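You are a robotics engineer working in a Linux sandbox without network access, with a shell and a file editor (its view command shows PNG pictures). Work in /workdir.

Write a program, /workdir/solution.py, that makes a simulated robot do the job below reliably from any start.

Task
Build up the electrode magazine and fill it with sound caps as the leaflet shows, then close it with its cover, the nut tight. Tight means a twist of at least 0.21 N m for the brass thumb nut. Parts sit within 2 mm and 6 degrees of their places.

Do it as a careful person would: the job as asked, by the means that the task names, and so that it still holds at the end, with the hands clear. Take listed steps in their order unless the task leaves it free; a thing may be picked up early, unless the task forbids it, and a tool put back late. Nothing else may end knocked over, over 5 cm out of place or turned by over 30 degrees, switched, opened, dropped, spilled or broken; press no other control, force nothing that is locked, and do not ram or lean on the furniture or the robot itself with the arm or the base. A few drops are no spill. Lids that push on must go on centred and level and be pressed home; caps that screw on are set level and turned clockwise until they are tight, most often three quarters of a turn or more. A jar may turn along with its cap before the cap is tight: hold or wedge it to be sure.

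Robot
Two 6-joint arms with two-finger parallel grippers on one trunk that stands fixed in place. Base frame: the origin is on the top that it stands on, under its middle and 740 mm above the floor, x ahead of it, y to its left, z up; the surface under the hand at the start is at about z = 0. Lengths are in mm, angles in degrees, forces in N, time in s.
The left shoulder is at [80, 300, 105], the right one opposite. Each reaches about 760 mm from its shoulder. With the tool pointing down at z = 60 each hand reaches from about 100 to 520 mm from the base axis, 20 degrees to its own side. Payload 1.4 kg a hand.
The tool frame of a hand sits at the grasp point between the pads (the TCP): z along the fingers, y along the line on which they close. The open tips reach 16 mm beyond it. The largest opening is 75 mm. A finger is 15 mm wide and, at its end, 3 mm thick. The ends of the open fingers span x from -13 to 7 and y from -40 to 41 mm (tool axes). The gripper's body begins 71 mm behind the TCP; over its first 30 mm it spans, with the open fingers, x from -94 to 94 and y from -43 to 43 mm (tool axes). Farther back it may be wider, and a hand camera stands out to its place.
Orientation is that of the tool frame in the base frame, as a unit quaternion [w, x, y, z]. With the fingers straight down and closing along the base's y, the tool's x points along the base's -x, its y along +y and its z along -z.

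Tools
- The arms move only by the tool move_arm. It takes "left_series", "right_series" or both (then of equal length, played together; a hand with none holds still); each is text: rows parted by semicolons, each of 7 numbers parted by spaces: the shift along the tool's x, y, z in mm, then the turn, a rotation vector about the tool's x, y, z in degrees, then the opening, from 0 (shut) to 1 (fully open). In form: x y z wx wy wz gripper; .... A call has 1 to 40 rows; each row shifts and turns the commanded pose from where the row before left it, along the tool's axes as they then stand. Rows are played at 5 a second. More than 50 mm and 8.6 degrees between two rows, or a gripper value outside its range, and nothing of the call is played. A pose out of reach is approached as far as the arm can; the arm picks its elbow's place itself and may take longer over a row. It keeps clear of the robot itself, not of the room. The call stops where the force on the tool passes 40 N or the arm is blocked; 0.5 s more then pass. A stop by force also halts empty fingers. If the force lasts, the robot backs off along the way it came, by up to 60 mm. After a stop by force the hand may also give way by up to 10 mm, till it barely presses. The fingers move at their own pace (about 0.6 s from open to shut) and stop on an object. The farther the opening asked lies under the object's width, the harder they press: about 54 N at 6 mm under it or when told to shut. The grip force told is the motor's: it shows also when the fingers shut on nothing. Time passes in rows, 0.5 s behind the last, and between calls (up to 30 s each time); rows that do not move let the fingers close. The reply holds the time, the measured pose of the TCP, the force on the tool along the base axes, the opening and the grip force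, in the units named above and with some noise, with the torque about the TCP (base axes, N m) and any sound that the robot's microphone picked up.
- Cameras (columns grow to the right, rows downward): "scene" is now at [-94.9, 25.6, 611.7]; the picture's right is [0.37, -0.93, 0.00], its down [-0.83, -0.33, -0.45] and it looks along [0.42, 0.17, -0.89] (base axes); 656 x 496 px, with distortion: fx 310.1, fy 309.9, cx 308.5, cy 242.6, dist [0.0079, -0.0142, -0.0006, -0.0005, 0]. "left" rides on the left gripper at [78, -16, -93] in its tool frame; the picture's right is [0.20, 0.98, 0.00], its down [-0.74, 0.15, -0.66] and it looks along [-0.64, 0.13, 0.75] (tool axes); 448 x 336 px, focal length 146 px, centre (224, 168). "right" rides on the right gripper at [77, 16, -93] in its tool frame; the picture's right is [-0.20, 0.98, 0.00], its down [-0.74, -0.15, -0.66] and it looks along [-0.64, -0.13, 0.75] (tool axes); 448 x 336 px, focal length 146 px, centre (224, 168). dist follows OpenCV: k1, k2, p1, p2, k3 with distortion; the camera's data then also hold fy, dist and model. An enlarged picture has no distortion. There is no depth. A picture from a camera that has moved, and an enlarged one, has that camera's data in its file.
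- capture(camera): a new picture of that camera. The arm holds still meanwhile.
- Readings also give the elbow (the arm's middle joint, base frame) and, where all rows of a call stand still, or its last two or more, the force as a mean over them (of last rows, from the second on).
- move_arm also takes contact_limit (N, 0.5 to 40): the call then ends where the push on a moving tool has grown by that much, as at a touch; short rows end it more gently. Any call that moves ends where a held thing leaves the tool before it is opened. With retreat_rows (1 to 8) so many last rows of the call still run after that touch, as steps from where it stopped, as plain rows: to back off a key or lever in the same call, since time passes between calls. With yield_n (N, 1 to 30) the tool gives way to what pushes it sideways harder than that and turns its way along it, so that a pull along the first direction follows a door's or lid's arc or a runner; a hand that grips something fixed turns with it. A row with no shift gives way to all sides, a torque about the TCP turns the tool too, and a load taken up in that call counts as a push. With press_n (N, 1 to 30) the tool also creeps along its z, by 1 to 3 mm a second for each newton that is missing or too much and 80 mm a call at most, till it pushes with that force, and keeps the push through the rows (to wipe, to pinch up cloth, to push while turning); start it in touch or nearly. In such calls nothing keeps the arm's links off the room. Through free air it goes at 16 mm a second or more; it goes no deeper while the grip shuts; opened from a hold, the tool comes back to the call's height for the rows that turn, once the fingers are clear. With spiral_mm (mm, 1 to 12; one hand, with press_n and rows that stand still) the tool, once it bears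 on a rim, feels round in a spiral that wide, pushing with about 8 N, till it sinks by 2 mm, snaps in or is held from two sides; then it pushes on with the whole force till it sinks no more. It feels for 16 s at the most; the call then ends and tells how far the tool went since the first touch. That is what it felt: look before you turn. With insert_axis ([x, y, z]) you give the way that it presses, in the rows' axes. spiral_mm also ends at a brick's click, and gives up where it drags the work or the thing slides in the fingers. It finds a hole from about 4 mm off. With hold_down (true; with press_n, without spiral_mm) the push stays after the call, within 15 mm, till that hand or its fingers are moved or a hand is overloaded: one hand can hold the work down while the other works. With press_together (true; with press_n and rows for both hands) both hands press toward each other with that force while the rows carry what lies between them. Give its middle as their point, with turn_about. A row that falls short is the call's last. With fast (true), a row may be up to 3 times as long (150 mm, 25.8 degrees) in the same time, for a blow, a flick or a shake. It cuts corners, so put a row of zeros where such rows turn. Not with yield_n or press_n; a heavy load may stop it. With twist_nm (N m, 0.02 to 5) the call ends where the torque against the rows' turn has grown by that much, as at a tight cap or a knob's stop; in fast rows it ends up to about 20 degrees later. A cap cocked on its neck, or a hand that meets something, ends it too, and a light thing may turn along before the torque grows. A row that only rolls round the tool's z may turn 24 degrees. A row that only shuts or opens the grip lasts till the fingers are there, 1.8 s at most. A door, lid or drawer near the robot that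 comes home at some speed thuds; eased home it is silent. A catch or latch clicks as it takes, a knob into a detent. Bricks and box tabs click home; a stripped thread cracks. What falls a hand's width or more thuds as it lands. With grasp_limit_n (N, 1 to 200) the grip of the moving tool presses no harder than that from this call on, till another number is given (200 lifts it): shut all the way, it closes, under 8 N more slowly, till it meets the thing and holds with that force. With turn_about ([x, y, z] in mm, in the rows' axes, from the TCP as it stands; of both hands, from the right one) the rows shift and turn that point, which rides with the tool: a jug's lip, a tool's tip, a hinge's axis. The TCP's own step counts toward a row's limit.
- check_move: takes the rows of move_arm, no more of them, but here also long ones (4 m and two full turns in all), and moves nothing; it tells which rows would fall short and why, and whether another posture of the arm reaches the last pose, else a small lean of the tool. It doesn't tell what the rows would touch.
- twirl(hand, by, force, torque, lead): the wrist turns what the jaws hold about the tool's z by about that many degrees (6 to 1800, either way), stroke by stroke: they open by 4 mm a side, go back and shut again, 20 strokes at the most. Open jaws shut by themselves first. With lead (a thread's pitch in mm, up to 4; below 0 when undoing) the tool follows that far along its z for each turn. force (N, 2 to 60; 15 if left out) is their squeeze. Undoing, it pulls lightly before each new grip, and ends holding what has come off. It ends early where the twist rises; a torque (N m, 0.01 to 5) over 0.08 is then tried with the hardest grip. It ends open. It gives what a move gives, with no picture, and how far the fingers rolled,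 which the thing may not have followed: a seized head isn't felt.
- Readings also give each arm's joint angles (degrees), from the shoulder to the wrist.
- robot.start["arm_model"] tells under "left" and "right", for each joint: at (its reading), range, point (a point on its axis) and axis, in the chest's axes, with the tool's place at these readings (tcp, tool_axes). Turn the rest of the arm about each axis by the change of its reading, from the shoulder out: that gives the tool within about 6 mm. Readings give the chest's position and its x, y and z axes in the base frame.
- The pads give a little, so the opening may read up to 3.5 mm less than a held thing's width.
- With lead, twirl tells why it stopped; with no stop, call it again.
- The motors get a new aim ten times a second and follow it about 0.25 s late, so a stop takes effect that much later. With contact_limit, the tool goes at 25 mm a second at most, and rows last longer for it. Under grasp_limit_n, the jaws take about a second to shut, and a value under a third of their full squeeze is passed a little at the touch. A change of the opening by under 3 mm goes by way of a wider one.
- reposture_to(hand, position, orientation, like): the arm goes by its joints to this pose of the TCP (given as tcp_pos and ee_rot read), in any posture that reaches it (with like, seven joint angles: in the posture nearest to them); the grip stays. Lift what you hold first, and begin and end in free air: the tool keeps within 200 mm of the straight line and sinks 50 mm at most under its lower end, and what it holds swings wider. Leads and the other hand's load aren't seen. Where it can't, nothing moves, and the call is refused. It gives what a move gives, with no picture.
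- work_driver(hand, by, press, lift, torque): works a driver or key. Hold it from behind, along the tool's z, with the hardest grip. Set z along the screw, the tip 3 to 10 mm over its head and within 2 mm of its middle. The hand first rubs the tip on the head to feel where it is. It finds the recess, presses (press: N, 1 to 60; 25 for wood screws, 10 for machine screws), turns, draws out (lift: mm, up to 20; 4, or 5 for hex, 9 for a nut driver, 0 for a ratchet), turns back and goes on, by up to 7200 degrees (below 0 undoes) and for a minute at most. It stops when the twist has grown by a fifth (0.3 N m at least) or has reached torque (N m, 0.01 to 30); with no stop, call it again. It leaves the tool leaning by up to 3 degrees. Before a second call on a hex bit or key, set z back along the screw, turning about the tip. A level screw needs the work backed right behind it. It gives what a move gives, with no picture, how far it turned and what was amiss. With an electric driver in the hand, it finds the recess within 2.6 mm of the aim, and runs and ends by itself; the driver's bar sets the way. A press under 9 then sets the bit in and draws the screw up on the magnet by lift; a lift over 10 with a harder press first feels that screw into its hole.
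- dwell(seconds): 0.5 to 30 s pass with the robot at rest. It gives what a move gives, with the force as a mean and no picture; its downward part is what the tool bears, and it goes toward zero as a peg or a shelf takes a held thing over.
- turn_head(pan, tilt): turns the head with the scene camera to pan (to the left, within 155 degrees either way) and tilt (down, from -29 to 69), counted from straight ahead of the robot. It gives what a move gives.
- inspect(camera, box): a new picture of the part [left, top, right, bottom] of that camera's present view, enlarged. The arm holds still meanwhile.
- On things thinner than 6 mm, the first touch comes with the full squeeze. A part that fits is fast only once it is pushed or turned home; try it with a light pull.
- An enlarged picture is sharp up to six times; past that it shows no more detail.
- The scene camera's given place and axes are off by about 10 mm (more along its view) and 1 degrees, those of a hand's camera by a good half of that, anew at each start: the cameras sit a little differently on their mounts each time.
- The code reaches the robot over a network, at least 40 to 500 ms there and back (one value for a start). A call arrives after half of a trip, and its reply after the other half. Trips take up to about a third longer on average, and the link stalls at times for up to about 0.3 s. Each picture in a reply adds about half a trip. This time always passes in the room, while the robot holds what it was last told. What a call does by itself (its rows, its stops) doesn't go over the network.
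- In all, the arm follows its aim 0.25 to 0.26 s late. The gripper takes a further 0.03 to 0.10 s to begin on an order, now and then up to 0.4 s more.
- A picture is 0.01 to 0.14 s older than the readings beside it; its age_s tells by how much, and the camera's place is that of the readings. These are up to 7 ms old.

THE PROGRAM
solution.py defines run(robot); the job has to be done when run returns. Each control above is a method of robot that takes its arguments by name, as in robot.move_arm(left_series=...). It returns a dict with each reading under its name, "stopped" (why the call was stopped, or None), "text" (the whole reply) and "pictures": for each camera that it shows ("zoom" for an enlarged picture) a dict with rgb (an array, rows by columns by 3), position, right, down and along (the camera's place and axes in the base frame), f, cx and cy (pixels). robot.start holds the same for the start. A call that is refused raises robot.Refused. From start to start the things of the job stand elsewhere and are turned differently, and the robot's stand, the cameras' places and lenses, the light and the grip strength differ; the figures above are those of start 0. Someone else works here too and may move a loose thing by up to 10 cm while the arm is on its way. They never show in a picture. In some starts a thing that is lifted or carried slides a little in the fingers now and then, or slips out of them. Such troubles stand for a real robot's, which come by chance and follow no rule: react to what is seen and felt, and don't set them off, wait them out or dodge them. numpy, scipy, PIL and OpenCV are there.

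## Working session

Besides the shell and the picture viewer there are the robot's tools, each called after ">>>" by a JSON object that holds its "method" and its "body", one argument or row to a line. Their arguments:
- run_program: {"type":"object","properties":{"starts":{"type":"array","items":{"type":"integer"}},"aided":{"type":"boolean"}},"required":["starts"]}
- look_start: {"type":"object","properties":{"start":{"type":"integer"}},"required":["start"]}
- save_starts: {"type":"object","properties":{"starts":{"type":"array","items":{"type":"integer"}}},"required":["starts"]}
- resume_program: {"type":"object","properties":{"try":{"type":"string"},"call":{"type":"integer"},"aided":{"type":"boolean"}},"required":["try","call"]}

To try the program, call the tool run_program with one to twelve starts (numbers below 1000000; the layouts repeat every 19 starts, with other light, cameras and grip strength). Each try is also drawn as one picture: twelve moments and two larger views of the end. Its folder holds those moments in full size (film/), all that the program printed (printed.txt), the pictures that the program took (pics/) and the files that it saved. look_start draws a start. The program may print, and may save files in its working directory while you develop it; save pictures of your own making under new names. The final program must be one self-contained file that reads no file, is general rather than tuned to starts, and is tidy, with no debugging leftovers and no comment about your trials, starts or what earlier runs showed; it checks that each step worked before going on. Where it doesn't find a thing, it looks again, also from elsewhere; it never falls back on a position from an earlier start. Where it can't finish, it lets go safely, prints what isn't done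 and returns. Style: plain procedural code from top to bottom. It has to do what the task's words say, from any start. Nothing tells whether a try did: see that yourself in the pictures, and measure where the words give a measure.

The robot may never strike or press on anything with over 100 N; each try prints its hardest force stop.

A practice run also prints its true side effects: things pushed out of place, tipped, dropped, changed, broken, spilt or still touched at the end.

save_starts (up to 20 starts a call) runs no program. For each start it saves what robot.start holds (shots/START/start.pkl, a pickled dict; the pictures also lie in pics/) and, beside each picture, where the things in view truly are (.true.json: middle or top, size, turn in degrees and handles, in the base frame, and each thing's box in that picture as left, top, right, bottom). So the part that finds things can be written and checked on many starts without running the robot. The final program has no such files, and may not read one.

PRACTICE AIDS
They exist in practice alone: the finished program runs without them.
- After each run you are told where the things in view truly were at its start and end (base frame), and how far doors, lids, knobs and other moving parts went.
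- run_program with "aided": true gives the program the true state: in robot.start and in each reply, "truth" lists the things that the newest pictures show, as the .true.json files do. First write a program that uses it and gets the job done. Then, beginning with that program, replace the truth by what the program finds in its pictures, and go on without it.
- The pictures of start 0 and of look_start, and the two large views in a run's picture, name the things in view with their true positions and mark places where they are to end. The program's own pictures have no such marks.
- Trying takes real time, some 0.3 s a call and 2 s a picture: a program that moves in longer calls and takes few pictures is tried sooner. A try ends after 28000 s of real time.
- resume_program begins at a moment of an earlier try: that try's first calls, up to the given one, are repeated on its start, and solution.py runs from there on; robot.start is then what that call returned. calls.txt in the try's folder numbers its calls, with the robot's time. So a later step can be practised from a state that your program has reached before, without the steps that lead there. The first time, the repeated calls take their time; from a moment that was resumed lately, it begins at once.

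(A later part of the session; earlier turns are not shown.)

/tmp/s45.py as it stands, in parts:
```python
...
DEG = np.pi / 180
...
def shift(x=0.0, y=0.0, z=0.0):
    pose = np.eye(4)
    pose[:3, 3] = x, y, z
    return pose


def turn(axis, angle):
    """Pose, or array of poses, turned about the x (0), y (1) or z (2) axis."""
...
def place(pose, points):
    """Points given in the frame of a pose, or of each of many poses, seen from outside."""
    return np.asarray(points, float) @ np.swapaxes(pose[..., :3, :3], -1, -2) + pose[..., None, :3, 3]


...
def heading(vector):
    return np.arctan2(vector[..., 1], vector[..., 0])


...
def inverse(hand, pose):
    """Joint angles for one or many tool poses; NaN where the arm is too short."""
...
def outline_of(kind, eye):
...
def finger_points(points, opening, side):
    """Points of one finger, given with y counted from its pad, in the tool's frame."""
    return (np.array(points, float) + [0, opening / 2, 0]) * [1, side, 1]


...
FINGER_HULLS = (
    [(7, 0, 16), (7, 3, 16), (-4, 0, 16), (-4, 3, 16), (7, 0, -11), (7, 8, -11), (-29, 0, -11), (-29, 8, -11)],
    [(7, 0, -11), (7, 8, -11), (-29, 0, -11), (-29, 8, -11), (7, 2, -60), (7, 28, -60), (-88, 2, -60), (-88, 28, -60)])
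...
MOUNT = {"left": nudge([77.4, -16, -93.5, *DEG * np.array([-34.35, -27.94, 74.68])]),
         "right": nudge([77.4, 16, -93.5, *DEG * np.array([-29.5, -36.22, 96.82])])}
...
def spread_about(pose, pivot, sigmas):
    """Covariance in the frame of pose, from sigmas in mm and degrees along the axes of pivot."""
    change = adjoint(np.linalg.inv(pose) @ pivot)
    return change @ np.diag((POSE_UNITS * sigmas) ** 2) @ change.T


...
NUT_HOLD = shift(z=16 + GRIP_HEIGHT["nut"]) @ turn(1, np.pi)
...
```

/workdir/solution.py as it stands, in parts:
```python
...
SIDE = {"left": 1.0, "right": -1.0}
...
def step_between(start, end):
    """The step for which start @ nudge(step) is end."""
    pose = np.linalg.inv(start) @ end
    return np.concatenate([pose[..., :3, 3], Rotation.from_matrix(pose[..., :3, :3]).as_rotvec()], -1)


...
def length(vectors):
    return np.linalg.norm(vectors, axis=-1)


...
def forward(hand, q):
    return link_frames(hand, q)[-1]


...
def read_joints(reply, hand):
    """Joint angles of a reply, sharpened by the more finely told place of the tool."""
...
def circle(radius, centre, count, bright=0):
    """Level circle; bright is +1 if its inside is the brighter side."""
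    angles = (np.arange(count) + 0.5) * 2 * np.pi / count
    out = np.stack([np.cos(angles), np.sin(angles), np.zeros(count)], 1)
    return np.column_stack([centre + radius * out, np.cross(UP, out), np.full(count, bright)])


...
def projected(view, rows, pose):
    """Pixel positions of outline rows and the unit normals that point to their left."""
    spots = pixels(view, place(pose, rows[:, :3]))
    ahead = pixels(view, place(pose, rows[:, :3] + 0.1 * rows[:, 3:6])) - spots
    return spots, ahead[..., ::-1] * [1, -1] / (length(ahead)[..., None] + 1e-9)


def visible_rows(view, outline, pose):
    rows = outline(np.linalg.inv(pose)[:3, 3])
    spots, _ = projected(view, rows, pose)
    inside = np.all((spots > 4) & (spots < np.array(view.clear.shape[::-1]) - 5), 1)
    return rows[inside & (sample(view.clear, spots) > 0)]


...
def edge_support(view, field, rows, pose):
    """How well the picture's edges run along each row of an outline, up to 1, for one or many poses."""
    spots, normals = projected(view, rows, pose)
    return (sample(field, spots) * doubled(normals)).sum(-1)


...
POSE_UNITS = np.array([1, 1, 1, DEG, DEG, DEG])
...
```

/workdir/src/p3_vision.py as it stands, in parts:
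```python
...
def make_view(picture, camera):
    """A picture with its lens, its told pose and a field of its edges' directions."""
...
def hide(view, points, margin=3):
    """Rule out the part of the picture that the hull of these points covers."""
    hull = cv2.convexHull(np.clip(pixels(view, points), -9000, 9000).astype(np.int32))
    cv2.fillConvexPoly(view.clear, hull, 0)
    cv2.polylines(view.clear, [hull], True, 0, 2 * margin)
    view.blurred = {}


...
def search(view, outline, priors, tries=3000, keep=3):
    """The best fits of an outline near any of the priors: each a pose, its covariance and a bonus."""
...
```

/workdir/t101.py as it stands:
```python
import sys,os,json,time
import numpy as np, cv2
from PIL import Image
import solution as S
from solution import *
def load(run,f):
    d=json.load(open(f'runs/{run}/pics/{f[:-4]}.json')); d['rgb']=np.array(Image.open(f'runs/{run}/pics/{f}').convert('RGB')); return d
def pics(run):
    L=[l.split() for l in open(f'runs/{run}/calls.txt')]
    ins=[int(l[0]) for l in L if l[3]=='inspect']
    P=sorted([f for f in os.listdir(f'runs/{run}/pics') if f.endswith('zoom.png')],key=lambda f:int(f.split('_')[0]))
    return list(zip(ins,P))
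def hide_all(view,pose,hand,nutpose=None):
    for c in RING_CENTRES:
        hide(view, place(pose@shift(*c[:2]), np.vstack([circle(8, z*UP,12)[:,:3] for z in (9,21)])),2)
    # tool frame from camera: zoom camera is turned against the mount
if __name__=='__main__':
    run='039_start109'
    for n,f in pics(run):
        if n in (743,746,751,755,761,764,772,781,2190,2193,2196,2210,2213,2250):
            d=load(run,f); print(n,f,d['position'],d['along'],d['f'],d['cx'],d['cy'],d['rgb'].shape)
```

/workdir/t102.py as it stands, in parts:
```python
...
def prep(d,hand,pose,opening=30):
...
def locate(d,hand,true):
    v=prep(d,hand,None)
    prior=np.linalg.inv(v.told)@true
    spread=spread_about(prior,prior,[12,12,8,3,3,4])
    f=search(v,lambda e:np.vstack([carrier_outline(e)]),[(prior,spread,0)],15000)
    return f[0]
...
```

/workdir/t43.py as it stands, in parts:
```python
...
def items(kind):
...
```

View /workdir/pics/a.png

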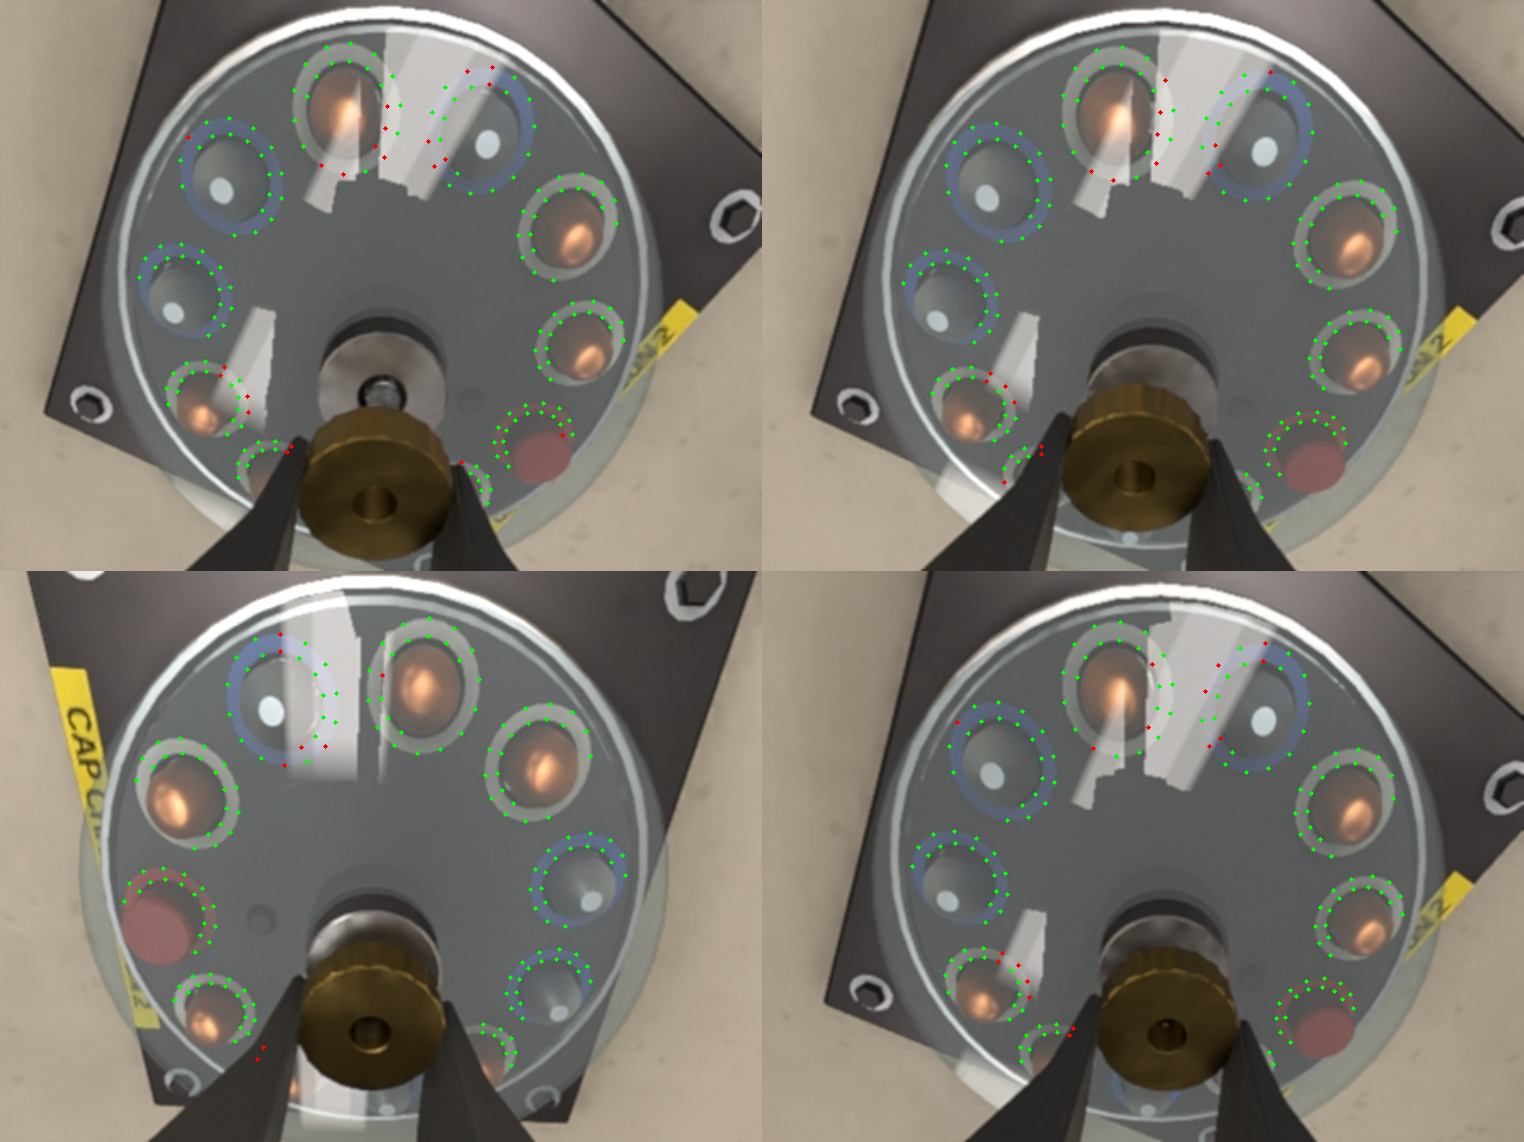

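```bash
cd /workdir && cat > t103.py <<'E'
from t102 import *
run='039_start109'
true=shift(335.4,103,24)@turn(2,135*DEG)
L={int(l.split()[0]):l.split()[3] for l in open(f'runs/{run}/calls.txt')}
held=None; last=0
for n,f in pics(run):
    if not (743<=n<=836 or 886<=n<=986 or 1052<=n<=1140 or 2190<=n<=2250): continue
    d=load(run,f); v=make_view(d,'left')
    if np.linalg.norm(np.array(d['position'])[:2]-[335,103])>120: continue
    q=inverse('left',v.told@np.linalg.inv(MOUNT['left']))/DEG
    moves=''.join(L[k][0] for k in range(last+1,n))[-14:]; last=n
    if d['f']>500:
        v=make_view(d,'left'); tc=np.linalg.inv(MOUNT['left'])
        for hull in FINGER_HULLS:
            for side in (-1,1): hide(v, place(tc, finger_points(hull, 31, side)))
        p=tc@NUT_HOLD
        g=search(v,lambda e:outline_of('nut',e),[(p,spread_about(p,p,[3,3,3,2,2,2]),0)])[0]
        held=g.pose; print(n,moves,'held',round(g.support,2),held[:3,3].round(1)); continue
    fit=locate(d,'left',true); v=prep(d,'left',fit.pose)
    g=search(v,carrier_outline,[(fit.pose,spread_about(fit.pose,fit.pose,[1,1,1,.3,.3,.3]),0)])[0]
    w=v.told@g.pose
    R=turn(2,-heading(np.array([335-80,103-300.,0])))[:3,:3]
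    off=R@(w[:3,:3]@(np.linalg.inv(g.pose)@held)[:3,3]) if held is not None else np.zeros(3)
    print(n,moves.ljust(14),round(g.support,2),'told(rad,tan,z)',(R@(w[:3,3]-true[:3,3])).round(1),round(heading(w[:3,0])/DEG,1),'nut',(R@true[:3,:3]@(np.linalg.inv(g.pose)@held)[:3,3]).round(1) if held is not None else '', 'q',q.round(2))
E
time python t103.py
```

```text
743 imimmmmmimmicm 0.73 told(rad,tan,z) [ 2.7  5.7 -9.1] 137.1 nut  q [-28.25  16.07  88.81  76.99  -2.   -95.64]
744  held 0.44 [ -1.6 -22.8 141.7]
746 m              0.74 told(rad,tan,z) [ 3.9  1.1 -8.6] 136.7 nut [ 3.8  1.1 52.5] q [-28.63  15.74  92.94  72.12  -1.39 -95.61]
751 mmmm           0.74 told(rad,tan,z) [ 3.1  1.9 -8.5] 136.8 nut [ 4.7  1.5 52.6] q [-28.51  15.75  92.86  72.13  -1.54 -95.6 ]
755 mmm            0.75 told(rad,tan,z) [ 3.3  2.4 -8.5] 136.8 nut [ 4.9  1.5 53.6] q [-28.52  15.7   92.69  72.25  -1.65 -95.62]
761 mmmcm          0.72 told(rad,tan,z) [ 2.1  4.6 -8.5] 137.1 nut [ 7.2  1.9 72.6] q [-28.27  15.75  88.3   76.36  -1.7  -95.57]
762  held 0.45 [ -1.6 -22.8 141.7]
764 m              0.75 told(rad,tan,z) [ 3.9  1.6 -8.8] 136.7 nut [ 5.8  1.7 54.9] q [-28.66  15.62  92.55  72.1   -1.63 -95.62]
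772 mmmmmmm        0.74 told(rad,tan,z) [ 3.8  1.6 -8.5] 136.8 nut [ 4.4  1.7 55.3] q [-28.62  15.54  92.47  72.52  -1.64 -95.64]
781 mmmmmmmm       0.75 told(rad,tan,z) [ 3.2  2.  -8.3] 136.8 nut [ 6.1  2.2 56.1] q [-28.62  15.53  92.25  72.47  -1.82 -95.65]
792 mmmmmmmmcm     0.71 told(rad,tan,z) [ 2.2  3.7 -8.7] 136.9 nut [ 6.4  1.7 75.7] q [-28.45  15.59  87.84  76.97  -1.72 -95.55]
793  held 0.45 [ -1.7 -22.9 141.2]
795 m              0.75 told(rad,tan,z) [ 3.7  3.2 -8.7] 137.1 nut [ 4.7  0.4 55.8] q [-28.27  15.18  93.05  71.99  -1.22 -95.66]
800 mmmm           0.74 told(rad,tan,z) [ 3.2  2.4 -8.3] 136.9 nut [ 5.5  0.8 56. ] q [-28.39  15.18  92.9   72.03  -1.28 -95.6 ]
805 mmmm           0.76 told(rad,tan,z) [ 3.2  2.6 -8.5] 136.9 nut [ 4.9  1.2 56.2] q [-28.47  15.12  92.91  72.16  -1.58 -95.62]
815 mmmmmmmcm      0.72 told(rad,tan,z) [ 2.3  2.8 -8.8] 136.7 nut [ 5.8  1.3 76.1] q [-28.55  15.18  88.41  76.59  -1.58 -95.55]
816  held 0.45 [ -1.7 -22.9 141.1]
818 m              0.75 told(rad,tan,z) [ 3.8  3.8 -9.1] 136.9 nut [ 4.   1.6 56.8] q [-28.43  14.95  93.06  72.03  -1.96 -95.61]
827 mmmmmmmm       0.75 told(rad,tan,z) [ 3.3  3.  -8.6] 136.9 nut [ 4.   1.1 57.5] q [-28.43  14.9   92.93  72.3   -1.63 -95.61]
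836 mmmmmmmm       0.75 told(rad,tan,z) [ 3.2  3.2 -8.5] 137.0 nut [ 4.5  1.2 58.2] q [-28.34  14.85  92.81  72.36  -1.56 -95.59]
890 imimimmmimmicm 0.73 told(rad,tan,z) [ 2.2  2.3 -8.2] 136.9 nut [ 4.4  0.7 71.2] q [-27.44  15.81  88.92  76.44   0.5  -94.66]
891  held 0.45 [ -1.3 -23.7 140.7]
893 m              0.75 told(rad,tan,z) [ 3.8  2.7 -9.1] 137.0 nut [ 2.1  1.5 53.8] q [-26.73  15.18  93.9   71.54   0.89 -94.21]
900 mmmmmm         0.75 told(rad,tan,z) [ 2.9  2.6 -8.8] 137.0 nut [ 4.8  1.  54.7] q [-26.71  15.09  93.85  71.22   1.17 -94.19]
904 mmm            0.75 told(rad,tan,z) [ 3.1  1.7 -8.6] 136.8 nut [ 5.5  1.2 55.1] q [-26.88  15.09  93.71  71.19   1.13 -94.21]
914 mmmmmmmcm      0.73 told(rad,tan,z) [ 2.1  2.5 -8.8] 136.8 nut [ 6.   1.9 76.2] q [-26.98  15.18  88.8   76.18   0.79 -94.37]
915  held 0.44 [ -1.3 -23.7 140.4]
917 m              0.73 told(rad,tan,z) [ 3.5  0.7 -8.8] 136.8 nut [ 5.2 -0.1 59.4] q [-27.17  14.78  93.26  71.7    1.31 -94.36]
926 mmmmmmmm       0.73 told(rad,tan,z) [ 3.8  2.  -8.6] 137.0 nut [ 5.1  0.4 59.7] q [-26.96  14.71  93.2   71.75   1.13 -94.34]
930 mmm            0.74 told(rad,tan,z) [ 3.   2.2 -8.5] 136.9 nut [ 5.6  0.5 60. ] q [-26.95  14.69  93.13  71.83   1.06 -94.3 ]
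936 mmmcm          0.74 told(rad,tan,z) [ 1.9  3.4 -8.7] 137.1 nut [ 5.9  0.6 76.1] q [-26.84  15.16  88.89  76.16   1.03 -94.35]
937  held 0.46 [ -1.3 -23.7 140.9]
939 m              0.73 told(rad,tan,z) [ 3.6  2.1 -9.1] 136.8 nut [ 4.1  1.4 59.1] q [-27.16  14.59  93.41  71.67   0.58 -94.31]
948 mmmmmmmm       0.73 told(rad,tan,z) [ 2.9  1.3 -8.5] 136.8 nut [ 5.7  1.3 61.2] q [-27.16  14.46  93.04  71.93   0.83 -94.35]
952 mmm            0.73 told(rad,tan,z) [ 3.   2.1 -8.5] 136.9 nut [ 4.5  0.9 61.4] q [-27.05  14.52  92.88  72.31   0.82 -94.34]
963 mmmmmmmmcm     0.72 told(rad,tan,z) [ 1.8  2.9 -8.8] 136.8 nut [ 4.5  0.4 76.7] q [-27.13  15.02  88.85  76.5    0.79 -94.3 ]
964  held 0.45 [ -1.2 -23.7 140.4]
966 m              0.72 told(rad,tan,z) [ 3.4  2.8 -9.1] 137.1 nut [ 4.2  0.2 60.1] q [-26.95  14.59  93.31  71.85   0.95 -94.39]
971 mmmm           0.72 told(rad,tan,z) [ 3.1  1.6 -8.7] 136.8 nut [ 5.1  0.4 60.3] q [-27.12  14.54  93.27  71.78   0.97 -94.35]
979 mmmmmmm        0.72 told(rad,tan,z) [ 2.7  2.5 -8.5] 137.0 nut [ 4.8  0.8 60.7] q [-26.97  14.43  93.23  71.95   0.8  -94.32]
1053 mimimimmimmicm 0.71 told(rad,tan,z) [ 2.1  1.3 -8.7] 136.7 nut [ 6.2 -0.5 70.1] q [-27.41  16.3   88.76  76.32   0.91 -95.11]
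1054  held 0.48 [ -1.8 -21.7 139.8]
1056 m              0.73 told(rad,tan,z) [ 3.5  2.3 -8.8] 137.0 nut [ 4.5 -0.3 54.1] q [-27.16  15.47  93.94  71.19   1.17 -94.96]
1063 mmmmmm         0.73 told(rad,tan,z) [ 3.7  1.4 -8.7] 136.9 nut [ 5.1  1.  54.1] q [-27.31  15.48  93.84  71.09   0.81 -95.  ]
1067 mmm            0.74 told(rad,tan,z) [ 3.   1.9 -8.7] 136.9 nut [ 5.1  0.9 54.5] q [-27.27  15.47  93.76  71.3    0.74 -94.98]
1077 mmmmmmmcm      0.74 told(rad,tan,z) [ 1.7  2.9 -8.7] 136.9 nut [ 5.1 -0.4 75.6] q [-27.13  15.78  88.67  76.61   1.24 -94.43]
1078  held 0.48 [ -1.7 -21.7 139.7]
1080 m              0.75 told(rad,tan,z) [ 3.9  1.8 -9.1] 136.8 nut [ 5.6  1.3 60.5] q [-27.46  14.91  93.15  71.63   0.5  -94.93]
1086 mmmmm          0.75 told(rad,tan,z) [ 3.5  1.4 -8.8] 136.9 nut [ 5.6  0.7 61.5] q [-27.34  14.84  93.03  71.89   0.94 -94.87]
1094 mmmmmmm        0.74 told(rad,tan,z) [ 3.   1.7 -8.8] 136.9 nut [ 6.6  1.1 61.9] q [-27.36  14.78  93.    71.78   0.71 -94.89]
1100 mmmcm          0.71 told(rad,tan,z) [ 1.5  2.8 -8.9] 136.9 nut [ 4.8  0.7 75.2] q [-27.29  15.77  88.7   76.7    0.69 -94.8 ]
1101  held 0.47 [ -1.7 -21.7 140. ]
1103 m              0.75 told(rad,tan,z) [ 3.3  2.5 -9. ] 137.0 nut [ 4.3 -1.7 59.4] q [-27.2   14.86  93.61  71.59   1.51 -94.7 ]
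1110 mmmmmm         0.74 told(rad,tan,z) [ 2.8  2.1 -8.3] 137.0 nut [ 4.8  1.1 59.4] q [-27.27  14.77  93.38  71.76   0.72 -94.74]
1114 mmm            0.75 told(rad,tan,z) [ 2.9  2.7 -8.6] 137.0 nut [ 4.8  1.1 60.2] q [-27.2   14.8   93.23  71.89   0.68 -94.73]
1122 mmmmmcm        0.73 told(rad,tan,z) [ 1.7  2.9 -8.5] 137.0 nut [ 5.7  0.2 73.3] q [-27.17  15.81  89.02  76.15   1.05 -94.73]
1123  held 0.45 [ -1.7 -21.7 139.6]
1125 m              0.73 told(rad,tan,z) [ 3.6  3.  -9. ] 137.1 nut [ 4.4 -0.4 58.9] q [-27.14  15.17  93.29  71.81   1.01 -94.78]
1132 mmmmmm         0.73 told(rad,tan,z) [ 3.5  1.3 -8.4] 136.8 nut [ 5.3  1.  58.9] q [-27.37  15.09  93.2   71.72   0.75 -94.73]
1136 mmm            0.73 told(rad,tan,z) [ 2.9  2.  -8.6] 136.9 nut [ 5.   0.8 59.2] q [-27.32  15.1   93.16  71.92   0.66 -94.72]
2190 mimmmmimimmicm 0.71 told(rad,tan,z) [ 1.4  2.  -8.9] 136.5 nut [-0.6  2.3 67.4] q [-27.78  16.88  88.74  77.81  -0.77 -95.29]
2191  held 0.47 [ -1.4 -23.  139.6]
2193 m              0.76 told(rad,tan,z) [ 3.6  2.8 -8.9] 136.9 nut [ 0.7  0.8 50.7] q [-27.46  16.29  93.19  72.58  -0.34 -94.93]
2194  held 0.56 [ -1.4 -23.  140.3]
2196 m              0.76 told(rad,tan,z) [ 3.7  2.5 -9.1] 136.8 nut [-0.5  0.9 47.3] q [-27.56  16.94  93.05  72.82  -0.41 -94.86]
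2197  held 0.59 [ -1.6 -22.9 140.1]
2210 mmmmmmmmmmmm   0.81 told(rad,tan,z) [-4.2 19.  -2.3] 136.9 nut [-0.1 -0.4 46.7] q [-43.45  14.59  95.79  71.89  -4.47  97.76]
2213 cm             0.74 told(rad,tan,z) [ 1.4  2.9 -8.5] 137.1 nut [-0.4  1.3 54. ] q [-27.41  17.76  90.4   75.81  -0.44 -93.86]
2214  held 0.56 [ -1.8 -27.4 144.7]
2216 m              0.75 told(rad,tan,z) [ 3.4  3.1 -9. ] 137.1 nut [ 0.4  0.6 50. ] q [-2.724e+01  1.662e+01  9.147e+01  7.458e+01  2.000e-02 -9.510e+01]
2225 mmmmmmmm       0.74 told(rad,tan,z) [ 3.8  2.4 -8.9] 136.8 nut [ 0.4  1.1 50. ] q [-27.39  16.63  91.4   74.56  -0.13 -95.  ]
2234 mmmmmmmm held 0.58 [ -1.7 -27.4 144.6]
2236 m              0.72 told(rad,tan,z) [ 3.4  2.5 -9.1] 136.7 nut [ 0.2  0.8 47.7] q [-27.4   17.5   90.85  75.1   -0.19 -94.86]
2237  held 0.55 [ -1.8 -27.5 144.6]
2250 mmmmmmmmmmmm   0.79 told(rad,tan,z) [-4.2 19.9 -2.5] 136.9 nut [-0.1 -0.2 47. ] q [-43.13  13.89  95.05  72.71  -3.98  98.06]
real	0m19.930s
user	0m24.936s
sys	0m1.129s
```

```bash
cd /workdir && cat > t104.py <<'E'
from t102 import *
run='039_start109'
true=shift(335.4,103,24)@turn(2,135*DEG)
P=dict(pics(run))
rad=np.array([255,-197.,0]); rad/=length(rad)
for n in (743,746,755):
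    d=load(run,P[n]); fit=locate(d,'left',true); v=prep(d,'left',fit.pose)
    g=search(v,carrier_outline,[(fit.pose,spread_about(fit.pose,fit.pose,[1,1,1,.3,.3,.3]),0)])[0]
    w=v.told@g.pose
    for off in (2,3,4,5,7):
        p=np.linalg.inv(v.told)@shift(*rad*off)@w
        v=prep(d,'left',p)
        h=search(v,carrier_outline,[(p,spread_about(p,p,[.9,.9,.8,.15,.15,.15]),0)])[0]
        print(n,off,round(h.support,2),round(h.surprise,1),((v.told@h.pose)-w)[:3,3].round(1))
out=[]
tc=np.linalg.inv(MOUNT['left'])
for n in (740,744,762,2187,2191,2194):
    d=load(run,P[n]); v=make_view(d,'left')
    for hull in FINGER_HULLS:
        for side in (-1,1): hide(v, place(tc, finger_points(hull, 31, side)))
    p=tc@NUT_HOLD
    fs=search(v,lambda e:outline_of('nut',e),[(p,spread_about(p,p,[3,3,3,2,2,2]),0)])
    print(n,[(round(g.support,2),(MOUNT['left']@g.pose)[:3,3].round(1).tolist(),(MOUNT['left']@g.pose)[:2,2].round(2).tolist()) for g in fs])
    g=fs[0]; im=d['rgb'].copy()
    rows=visible_rows(v,lambda e:outline_of('nut',e),g.pose); s,_=projected(v,rows,g.pose); sup=edge_support(v,v.field,rows,g.pose)
    for p,u in zip(s,sup): cv2.circle(im,tuple(np.round(p).astype(int)),1,(0,255,0) if u>0.4 else (255,0,0),-1)
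    out.append(im)
Image.fromarray(np.vstack([np.hstack(out[:3]),np.hstack(out[3:])])).save('pics/a.png')
E
time python t104.py; grep -n "def hold_of" -A3 solution.py
```

```text
743 2 0.7 4.9 [ 0. -0.  0.]
743 3 0.69 11.0 [ 0. -0.  0.]
743 4 0.66 19.5 [ 0.  -0.   0.1]
743 5 0.06 0.3 [ 3.9 -2.6  0.2]
743 7 0.07 2.9 [ 4.7 -3.   0.2]
746 2 0.72 4.8 [ 0. -0. -0.]
746 3 0.7 11.0 [ 0. -0.  0.]
746 4 0.7 19.6 [ 0. -0.  0.]
746 5 0.07 6.5 [ 1.7 -3.   0. ]
746 7 0.06 3.6 [ 4.6 -2.9  0.4]
755 2 0.72 4.8 [ 0. -0.  0.]
755 3 0.72 10.9 [ 0. -0.  0.]
755 4 0.71 19.5 [ 0.  -0.   0.1]
755 5 0.09 7.3 [ 1.6 -2.8 -0.1]
755 7 0.06 2.8 [ 4.7 -3.   0.2]
740 [(np.float64(0.47), [2.5, -2.1, 28.8], [0.01, -0.01]), (np.float64(0.47), [2.5, -2.1, 28.7], [0.01, -0.02]), (np.float64(0.47), [2.5, -2.1, 28.8], [0.01, -0.02])]
744 [(np.float64(0.44), [2.9, -2.1, 28.3], [0.01, -0.02]), (np.float64(0.43), [3.1, -2.3, 28.1], [0.01, 0.01]), (np.float64(0.4), [2.0, -2.1, 29.3], [0.01, -0.01])]
762 [(np.float64(0.45), [2.8, -2.1, 28.4], [0.01, -0.02]), (np.float64(0.43), [3.0, -2.4, 28.3], [0.01, 0.02]), (np.float64(0.42), [3.0, -2.3, 28.2], [0.01, -0.0])]
2187 [(np.float64(0.5), [4.6, -2.3, 26.9], [0.01, 0.01]), (np.float64(0.5), [4.4, -2.3, 27.0], [0.01, 0.01]), (np.float64(0.49), [4.1, -2.0, 27.3], [0.02, -0.03])]
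2191 [(np.float64(0.47), [4.4, -2.3, 26.9], [0.03, 0.0]), (np.float64(0.46), [4.2, -2.1, 27.1], [0.03, -0.02]), (np.float64(0.46), [4.2, -2.1, 27.2], [0.03, -0.02])]
2194 [(np.float64(0.56), [3.9, -2.2, 27.4], [0.03, -0.01]), (np.float64(0.56), [4.0, -2.2, 27.4], [0.03, -0.01]), (np.float64(0.56), [3.9, -2.2, 27.4], [0.03, -0.01])]
1440:def hold_of(job, hand):
1441-    return camera_mount(job, hand) @ job.arms[hand].seen
1442-
1443-
real	0m3.123s
user	0m3.428s
sys	0m0.199s
```

View /workdir/pics/a.png

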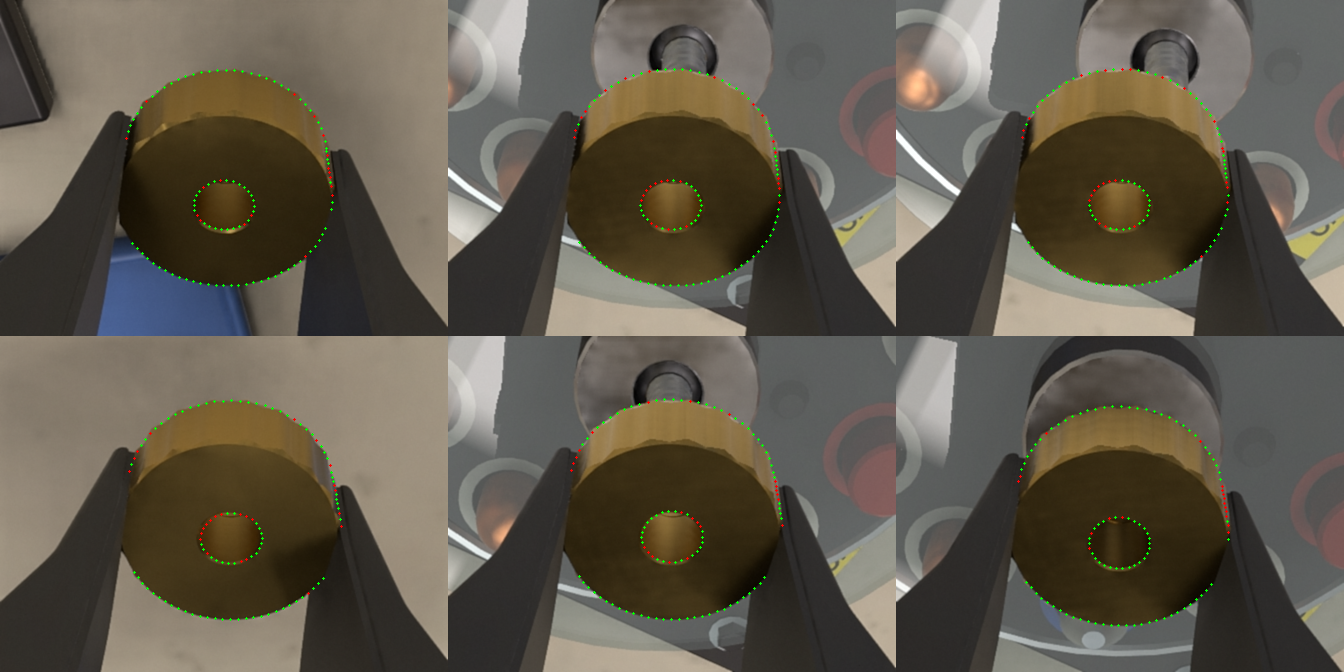

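```bash
cd /workdir && sed -n 14,150p solution.py
```

```text
from scipy.spatial.transform import Rotation

DEG = np.pi / 180
UP = np.array([0.0, 0.0, 1.0])

# ---------------------------------------------------------------------------------------------
# Poses and arm kinematics
# ---------------------------------------------------------------------------------------------

SIDE = {"left": 1.0, "right": -1.0}
OTHER = {"left": "right", "right": "left"}
SHOULDER = {hand: np.array([60.0, 300.0 * side, 105.0]) for hand, side in SIDE.items()}
LINKS = np.array([[0, 0, 0], [20, 0, 0], [0, 0, 264], [-60, 0, 245], [0, 0, 74], [0, 0, 35.3]])
JOINT_AXES = (2, 1, 1, 1, 0, 2)
FLANGE_TO_TCP = np.array([44.0, 0.0, 131.0])
JOINT_RANGE = DEG * np.array([[-147, -87, 3, -87, -87, -117], [147, 117, 174, 87, 87, 117]])
LINK_MASSES = ((1, (0, 0, 132), 1.47), (2, (-50, 0, 120), 0.98), (3, (-20, 0, 60), 0.47),
               (4, (0, 0, 30), 0.4), (5, (0, 0, 50), 0.7))


def shift(x=0.0, y=0.0, z=0.0):
    pose = np.eye(4)
    pose[:3, 3] = x, y, z
    return pose


def turn(axis, angle):
    """Pose, or array of poses, turned about the x (0), y (1) or z (2) axis."""
    pose = np.zeros(np.shape(angle) + (4, 4))
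    i, j = (axis + 1) % 3, (axis + 2) % 3
    pose[..., axis, axis] = pose[..., 3, 3] = 1
    pose[..., i, i] = pose[..., j, j] = np.cos(angle)
    pose[..., j, i] = np.sin(angle)
    pose[..., i, j] = -pose[..., j, i]
    return pose


def nudge(step):
    """Pose, or array of poses, from a shift followed by a rotation vector."""
    step = np.asarray(step, float)
    pose = np.zeros(step.shape[:-1] + (4, 4))
    pose[..., :3, :3] = Rotation.from_rotvec(step[..., 3:]).as_matrix()
    pose[..., :3, 3] = step[..., :3]
    pose[..., 3, 3] = 1
    return pose


def step_between(start, end):
    """The step for which start @ nudge(step) is end."""
    pose = np.linalg.inv(start) @ end
    return np.concatenate([pose[..., :3, 3], Rotation.from_matrix(pose[..., :3, :3]).as_rotvec()], -1)


def place(pose, points):
    """Points given in the frame of a pose, or of each of many poses, seen from outside."""
    return np.asarray(points, float) @ np.swapaxes(pose[..., :3, :3], -1, -2) + pose[..., None, :3, 3]


def length(vectors):
    return np.linalg.norm(vectors, axis=-1)


def heading(vector):
    return np.arctan2(vector[..., 1], vector[..., 0])


def lean(pose):
    return np.arccos(np.clip(pose[..., 2, 2], -1, 1))


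def link_frames(hand, q):
    """The frames of the six joints and of the tool, for one or many sets of joint angles."""
    pose, frames = shift(*SHOULDER[hand]), []
    for index, axis in enumerate(JOINT_AXES):
        pose = pose @ shift(*LINKS[index]) @ turn(axis, q[..., index])
        frames.append(pose)
    return frames + [pose @ shift(*FLANGE_TO_TCP)]


def forward(hand, q):
    return link_frames(hand, q)[-1]


def inverse(hand, pose):
    """Joint angles for one or many tool poses; NaN where the arm is too short."""
    wrist = pose[..., :3, 3] - pose[..., :3, :3] @ (FLANGE_TO_TCP + LINKS[5]) - SHOULDER[hand]
    swing = heading(wrist)
    rest = turn(2, -swing) @ pose
    pitch = np.arctan2(rest[..., 0, 2], rest[..., 2, 2]) % (2 * np.pi)
    out = length(wrist[..., :2]) - LINKS[1, 0] - LINKS[4, 2] * np.sin(pitch)
    high = wrist[..., 2] - LINKS[4, 2] * np.cos(pitch)
    upper, fore = LINKS[2, 2], length(LINKS[3])
    cosine = (out ** 2 + high ** 2 - upper ** 2 - fore ** 2) / (2 * upper * fore)
    bend = np.arccos(np.where(np.abs(cosine) < 1, cosine, np.nan))
    shoulder = np.arctan2(out, high) - np.arctan2(fore * np.sin(bend), upper + fore * np.cos(bend))
    elbow = bend + np.arctan2(-LINKS[3, 0], LINKS[3, 2])
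    return np.stack([swing, shoulder, elbow, pitch - shoulder - elbow,
                     -np.arcsin(np.clip(rest[..., 1, 2], -1, 1)),
                     np.arctan2(rest[..., 1, 0], rest[..., 1, 1])], -1)


def joint_room(q):
    """How far the joints are from their stops and from a straight elbow; below 0 is out of reach."""
    room = np.minimum(q - JOINT_RANGE[0], JOINT_RANGE[1] - q)
    room[..., 2] = np.minimum(room[..., 2], q[..., 2] - 22 * DEG)
    return np.nan_to_num(room.min(-1), nan=-1.0)


def gravity_torques(hand, q, masses=LINK_MASSES):
    frames = link_frames(hand, q)
    torques = np.zeros(6)
    for link, centre, mass in masses:
        weight_at = place(frames[link], [centre])[0]
        for joint in range(link + 1):
            arm, axis = weight_at - frames[joint][:3, 3], frames[joint][:3, JOINT_AXES[joint]]
            torques[joint] += 9.81e-3 * mass * (arm[0] * axis[1] - arm[1] * axis[0])
    return torques


def tool_turn(yaw, tilt, roll=0.0):
    """Fingers down, swung out by tilt toward the heading yaw, then rolled about their own line."""
    return turn(2, yaw) @ turn(1, np.pi - np.asarray(tilt)) @ turn(2, roll)


def read_joints(reply, hand):
    """Joint angles of a reply, sharpened by the more finely told place of the tool."""
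    q = DEG * np.array(reply[hand + "_joint angles"])[[0, 1, 3, 4, 5, 6]] - [0, 0, 0, 0, np.pi / 2, 0]
    q[[0, 4, 5]] *= -SIDE[hand]
    frames = link_frames(hand, q)
    tcp = frames[-1][:3, 3]
    levers = np.array([np.cross(frame[:3, axis], tcp - frame[:3, 3])
                       for frame, axis in zip(frames, JOINT_AXES)]).T
    miss = np.array(reply[hand + "_tcp_pos"]) - tcp
    return q + levers.T @ np.linalg.solve(levers @ levers.T + 80 ** 2 * np.eye(3), miss)


# ---------------------------------------------------------------------------------------------
```

>>> {"method": "save_starts", "body": {
  "starts": [109]
}}

```text
shots/109: start.pkl, pics/000_scene.true.json, pics/000_right.true.json, pics/000_left.true.json
```

```bash
cd /workdir && cat > t105.py <<'E'
import pickle,glob,sys
from solution import *
np.set_printoptions(precision=2,suppress=True,linewidth=200)
st=pickle.load(open('shots/109/start.pkl','rb'))
for hand in SIDE:
    q=read_joints(st,hand); p=st['pictures'][hand]
    told=shift(*p['position']); told[:3,:3]=Rotation.from_matrix(np.stack([p['right'],p['down'],p['along']],1)).as_matrix()
    nom=forward(hand,q)@MOUNT[hand]
    print(hand,'q',q/DEG,'bias',(told-nom)[:3,3],'step',step_between(nom,told)/POSE_UNITS, 'tcp',np.array(st[hand+'_tcp_pos'])-forward(hand,q)[:3,3])
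for f in sorted(glob.glob('runs/038_*/rec.pkl')):
    F=open(f,'rb'); rs=[]
    try:
        while True: rs.append(pickle.load(F))
    except EOFError: pass
    st=rs[0][2]; bias={};stp={}
    for hand in SIDE:
        q=read_joints(st,hand); p=st['pictures'][hand]
        bias[hand]=p['position']-(forward(hand,q)@MOUNT[hand])[:3,3]
    last=None; D={h:[] for h in SIDE}
    for name,k,r in rs[1:]:
        if isinstance(r,str): continue
        if 'left_joint angles' in r and name!='inspect': last=r
        if name=='inspect' and k['camera'] in SIDE:
            h=k['camera']; p=r['pictures']['zoom']
            told=shift(*p['position']); told[:3,:3]=Rotation.from_matrix(np.stack([p['right'],p['down'],p['along']],1)).as_matrix()
            qp=inverse(h,shift(*-bias[h])@told@np.linalg.inv(MOUNT[h])); qr=read_joints(last,h)
            D[h].append([*(qp-qr)/DEG,*(forward(h,qp)-forward(h,qr))[:3,3],qr[5]/DEG])
    for h in SIDE:
        if len(D[h])>5:
            d=np.array(D[h]); print(f[5:-8],h,'bias',bias[h],'mean',d[:,:9].mean(0),'p95 tcp',np.percentile(length(d[:,6:9]),[50,95,100]))
    print('keys of inspect',[k for k in next(r for n,k,r in rs if n=='inspect')]) if f.endswith('20/rec.pkl') else None
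E
time python t105.py
```

```text
left q [-0.61 24.86 75.96 79.09  1.31 -0.9 ] bias [-2.45 -0.85 -2.33] step [-0.27 -3.48  0.09 -0.01 -0.04  0.  ] tcp [ 0.01 -0.    0.01]
right q [  0.73   4.36 100.21  75.75  -0.92   1.11] bias [-0.05 -1.09  0.03] step [-1.07  0.17  0.08 -0.05 -0.06  0.04] tcp [-0.02  0.01  0.02]
038_start1144 right bias [-1.35 -0.53  0.41] mean [-0.01  0.05 -0.02  0.03  0.03  0.05 -0.02 -0.17 -0.21] p95 tcp [0.37 0.69 5.65]
038_start1150 left bias [-0.18 -0.39 -0.06] mean [ 0.01  0.01 -0.06  0.08  0.07  0.02 -0.16 -0.09  0.15] p95 tcp [0.35 0.61 0.79]
038_start1202 right bias [-1.07 -0.84 -0.01] mean [ 0.03 -0.02 -0.04  0.08 -0.    0.06 -0.18  0.19  0.23] p95 tcp [0.41 0.65 1.08]
038_start20 left bias [-1.03 -0.74 -1.25] mean [ 0.1  -0.11  0.4  -0.27  0.07  0.13  0.87  0.51 -0.63] p95 tcp [1.54 1.81 2.45]
038_start20 right bias [-0.08 -0.92  0.27] mean [-0.04 -0.03  0.05 -0.02  0.01  0.   -0.04 -0.27 -0.08] p95 tcp [0.35 0.58 0.67]
keys of inspect ['stopped', 'text', '0.98 times; it has an f, cx and cy of its own', 'truth', 'pictures']
038_start22 left bias [-0.27 -0.06 -0.07] mean [-0.02 -0.06  0.01  0.05 -0.04 -0.03 -0.24  0.13  0.3 ] p95 tcp [0.48 0.85 1.2 ]
038_start22 right bias [-0.14  1.27  0.52] mean [-0.01 -0.03  0.11 -0.09  0.   -0.03 -0.11 -0.14 -0.34] p95 tcp [0.43 0.73 1.99]
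038_start27 left bias [-0.64  0.12  0.12] mean [-0.03  0.07 -0.15  0.15 -0.06  0.02 -0.1  -0.02 -0.01] p95 tcp [0.24 0.53 0.88]
038_start27 right bias [-0.1   1.2   0.13] mean [ 0.01 -0.03  0.01  0.01 -0.08  0.04 -0.13  0.29  0.11] p95 tcp [0.44 0.67 0.81]
038_start31 left bias [-0.72  0.27  0.48] mean [ 0.    0.04  0.01 -0.06 -0.03 -0.    0.2   0.02 -0.26] p95 tcp [0.41 0.64 2.26]
038_start31 right bias [0.13 1.27 0.28] mean [-0.02 -0.03  0.06 -0.05 -0.   -0.04  0.16  0.04 -0.07] p95 tcp [0.31 0.43 0.49]
038_start34 left bias [ 0.61 -0.41  0.09] mean [ 0.03 -0.04  0.03  0.01  0.    0.02 -0.04  0.23  0.12] p95 tcp [0.37 0.66 1.26]
038_start34 right bias [ 0.31 -1.28  0.23] mean [ 0.04 -0.05  0.07 -0.01  0.02 -0.   -0.38 -0.01  0.06] p95 tcp [0.43 0.85 0.88]
038_start35 right bias [-1.21  0.3   0.49] mean [-0.01  0.06 -0.01 -0.03  0.   -0.02  0.14 -0.   -0.36] p95 tcp [0.44 0.72 4.82]
038_start36 left bias [-0.73  0.23  0.09] mean [-0.03 -0.01 -0.03  0.   -0.03  0.03  0.07 -0.18  0.2 ] p95 tcp [0.38 0.65 1.02]
038_start45 left bias [-0.19 -0.73  0.1 ] mean [ 0.01 -0.02 -0.03 -0.01 -0.08  0.    0.21  0.25  0.23] p95 tcp [0.46 0.74 0.98]
038_start45 right bias [-1.1  -0.01  0.03] mean [-0.01 -0.07  0.04 -0.07 -0.04 -0.05  0.19  0.03  0.27] p95 tcp [0.42 0.66 1.01]
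038_start71 left bias [-0.72 -0.22  0.46] mean [-0.   -0.04  0.09 -0.12 -0.02 -0.05  0.13 -0.04 -0.11] p95 tcp [0.29 0.54 1.17]
038_start71 right bias [-1.64  1.61 -0.66] mean [-0.07 -0.16  0.35 -0.17  0.04 -0.18  0.39 -0.55 -0.24] p95 tcp [0.78 1.76 1.95]
real	0m2.762s
user	0m2.253s
sys	0m0.615s
```

```bash
cd /workdir && cat > t106.py <<'E'
import pickle,glob,sys
from solution import *
np.set_printoptions(precision=2,suppress=True,linewidth=220)
def told_of(p):
    told=shift(*p['position']); told[:3,:3]=Rotation.from_matrix(np.stack([p['right'],p['down'],p['along']],1)).as_matrix(); return told
ALL={}
for f in sorted(glob.glob('runs/038_*/rec.pkl')):
    F=open(f,'rb'); rs=[]
    try:
        while True: rs.append(pickle.load(F))
    except EOFError: pass
    st=rs[0][2]; last=None; D={h:[(read_joints(st,h),told_of(st['pictures'][h]),st[h+'_tcp_pos'],st[h+'_joint angles'])] for h in SIDE}
    for name,k,r in rs[1:]:
        if isinstance(r,str): continue
        if 'left_joint angles' in r: last=r
        if name=='inspect' and k['camera'] in SIDE:
            h=k['camera']; D[h].append((read_joints(last,h),told_of(r['pictures']['zoom']),last[h+'_tcp_pos'],last[h+'_joint angles']))
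    ALL[f[9:-8]]=D
pickle.dump(ALL,open('bias.pkl','wb'))
for s,D in ALL.items():
  for h in SIDE:
    if len(D[h])<10: continue
    T=np.array([forward(h,q) for q,*_ in D[h]]); C=np.array([t for _,t,*_ in D[h]])
    r=(C-T@MOUNT[h])[:,:3,3]
    A=np.concatenate([np.tile(np.eye(3),(len(T),1,1)),T[:,:3,:3]],2)
    w=np.ones(len(T))
    for _ in range(5):
        x=np.linalg.solve(np.einsum('n,nij,nik->jk',w,A,A)+0.01*np.eye(6),np.einsum('n,nij,ni->j',w,A,r)); e=length(r-A@x); w=1/(1+(e/0.4)**2)
    print(s,h,len(T),'base',x[:3],'tool',x[3:],'res',np.percentile(e,[50,95]),'start res',(r-A@x)[0], 'start r',r[0])
E
time python t106.py; cat start0/pics/000_left.json; cat shots/109/pics/000_left.json 2>/dev/null; cat runs/039_start109/pics/000_left.json
```

```text
start1144 right 249 base [-1.28 -0.61  0.32] tool [0.08 0.09 0.07] res [0.21 0.52] start res [ 0.   -0.02  0.16] start r [-1.35 -0.53  0.41]
start1150 left 222 base [-0.21 -0.4   0.3 ] tool [ 0.09 -0.06  0.15] res [0.23 0.45] start res [ 0.12  0.06 -0.21] start r [-0.18 -0.39 -0.06]
start1202 right 208 base [-1.17 -0.68  0.32] tool [0.09 0.06 0.09] res [0.23 0.41] start res [ 0.18 -0.22 -0.25] start r [-1.07 -0.84 -0.01]
start20 left 35 base [ 0.53 -0.13  0.45] tool [ 1.83 -0.48  1.78] res [0.23 0.44] start res [ 0.26 -0.07  0.07] start r [-1.03 -0.74 -1.25]
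start20 right 198 base [-0.07 -1.18  0.33] tool [0.1  0.09 0.14] res [0.23 0.42] start res [0.09 0.17 0.08] start r [-0.08 -0.92  0.27]
start22 left 15 base [-0.53  0.09  0.51] tool [ 0.05 -0.11  0.38] res [0.25 0.55] start res [ 0.32 -0.03 -0.2 ] start r [-0.27 -0.06 -0.07]
start22 right 202 base [-0.19  1.09  0.22] tool [0.07 0.08 0.07] res [0.22 0.44] start res [0.12 0.1  0.36] start r [-0.14  1.27  0.52]
start27 left 16 base [-0.57  0.08  0.32] tool [ 0.17 -0.08  0.07] res [0.18 0.42] start res [ 0.1   0.13 -0.13] start r [-0.64  0.12  0.12]
start27 right 220 base [-0.17  1.36  0.29] tool [0.07 0.07 0.05] res [0.22 0.42] start res [ 0.15 -0.22 -0.11] start r [-0.1   1.2   0.13]
start31 left 232 base [-0.48  0.26  0.3 ] tool [ 0.09 -0.07  0.07] res [0.24 0.53] start res [-0.15  0.08  0.25] start r [-0.72  0.27  0.48]
start31 right 14 base [0.3  1.27 0.18] tool [ 0.06  0.01 -0.05] res [0.19 0.42] start res [-0.11 -0.02  0.06] start r [0.13 1.27 0.28]
start34 left 215 base [ 0.63 -0.19  0.36] tool [ 0.11 -0.06  0.14] res [0.24 0.51] start res [ 0.08 -0.15 -0.13] start r [ 0.61 -0.41  0.09]
start34 right 14 base [ 0.05 -1.36  0.4 ] tool [-0.01  0.07  0.15] res [0.18 0.62] start res [ 0.25  0.01 -0.03] start r [ 0.31 -1.28  0.23]
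start35 right 265 base [-1.    0.29  0.26] tool [0.07 0.06 0.09] res [0.24 0.51] start res [-0.14 -0.06  0.32] start r [-1.21  0.3   0.49]
start36 left 222 base [-0.63  0.09  0.35] tool [ 0.08 -0.07  0.1 ] res [0.23 0.47] start res [-0.02  0.22 -0.16] start r [-0.73  0.23  0.09]
start45 left 68 base [-0.13 -0.56  0.39] tool [-0.01 -0.02  0.19] res [0.21 0.54] start res [-0.06 -0.15 -0.1 ] start r [-0.19 -0.73  0.1 ]
start45 right 336 base [-0.97 -0.17  0.24] tool [0.06 0.08 0.09] res [0.22 0.43] start res [-0.07  0.08 -0.12] start r [-1.1  -0.01  0.03]
start71 left 211 base [-0.63 -0.26  0.29] tool [ 0.07 -0.07 -0.  ] res [0.22 0.41] start res [-0.02  0.11  0.17] start r [-0.72 -0.22  0.46]
start71 right 43 base [-0.86  1.16  0.53] tool [1.15 0.34 1.13] res [0.23 0.39] start res [ 0.37  0.09 -0.08] start r [-1.64  1.61 -0.66]
{"position": [320.1, 277.8, 211.1], "right": [-0.2076, 0.978, -0.0195], "down": [0.7427, 0.1705, 0.6475], "along": [0.6366, 0.12, -0.7618], "f": 146.3, "cx": 224.0, "cy": 168.0, "age_s": 0.037}{"position": [319.3, 276.8, 208.6], "right": [-0.2078, 0.9779, -0.023], "down": [0.7368, 0.1719, 0.6539], "along": [0.6433, 0.119, -0.7563], "f": 146.3, "cx": 224.0, "cy": 168.0, "age_s": 0.039}{"position": [319.3, 276.8, 208.6], "right": [-0.2078, 0.9779, -0.023], "down": [0.7368, 0.1719, 0.6539], "along": [0.6433, 0.119, -0.7563], "f": 146.3, "cx": 224.0, "cy": 168.0, "age_s": 0.039}
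real	0m2.431s
user	0m2.343s
sys	0m0.259s
```

>>> {"method": "save_starts", "body": {
  "starts": [100,101,102,103,104,105,106,107,108,110,111]
}}

```text
shots/100: start.pkl, pics/000_scene.true.json, pics/000_right.true.json, pics/000_left.true.json
shots/101: start.pkl, pics/000_scene.true.json, pics/000_right.true.json, pics/000_left.true.json
shots/102: start.pkl, pics/000_scene.true.json, pics/000_right.true.json, pics/000_left.true.json
shots/103: start.pkl, pics/000_scene.true.json, pics/000_right.true.json, pics/000_left.true.json
shots/104: start.pkl, pics/000_scene.true.json, pics/000_right.true.json, pics/000_left.true.json
shots/105: start.pkl, pics/000_scene.true.json, pics/000_right.true.json, pics/000_left.true.json
shots/106: start.pkl, pics/000_scene.true.json, pics/000_right.true.json, pics/000_left.true.json
shots/107: start.pkl, pics/000_scene.true.json, pics/000_right.true.json, pics/000_left.true.json
shots/108: start.pkl, pics/000_scene.true.json, pics/000_right.true.json, pics/000_left.true.json
shots/110: start.pkl, pics/000_scene.true.json, pics/000_right.true.json, pics/000_left.true.json
shots/111: start.pkl, pics/000_scene.true.json, pics/000_right.true.json, pics/000_left.true.json
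```

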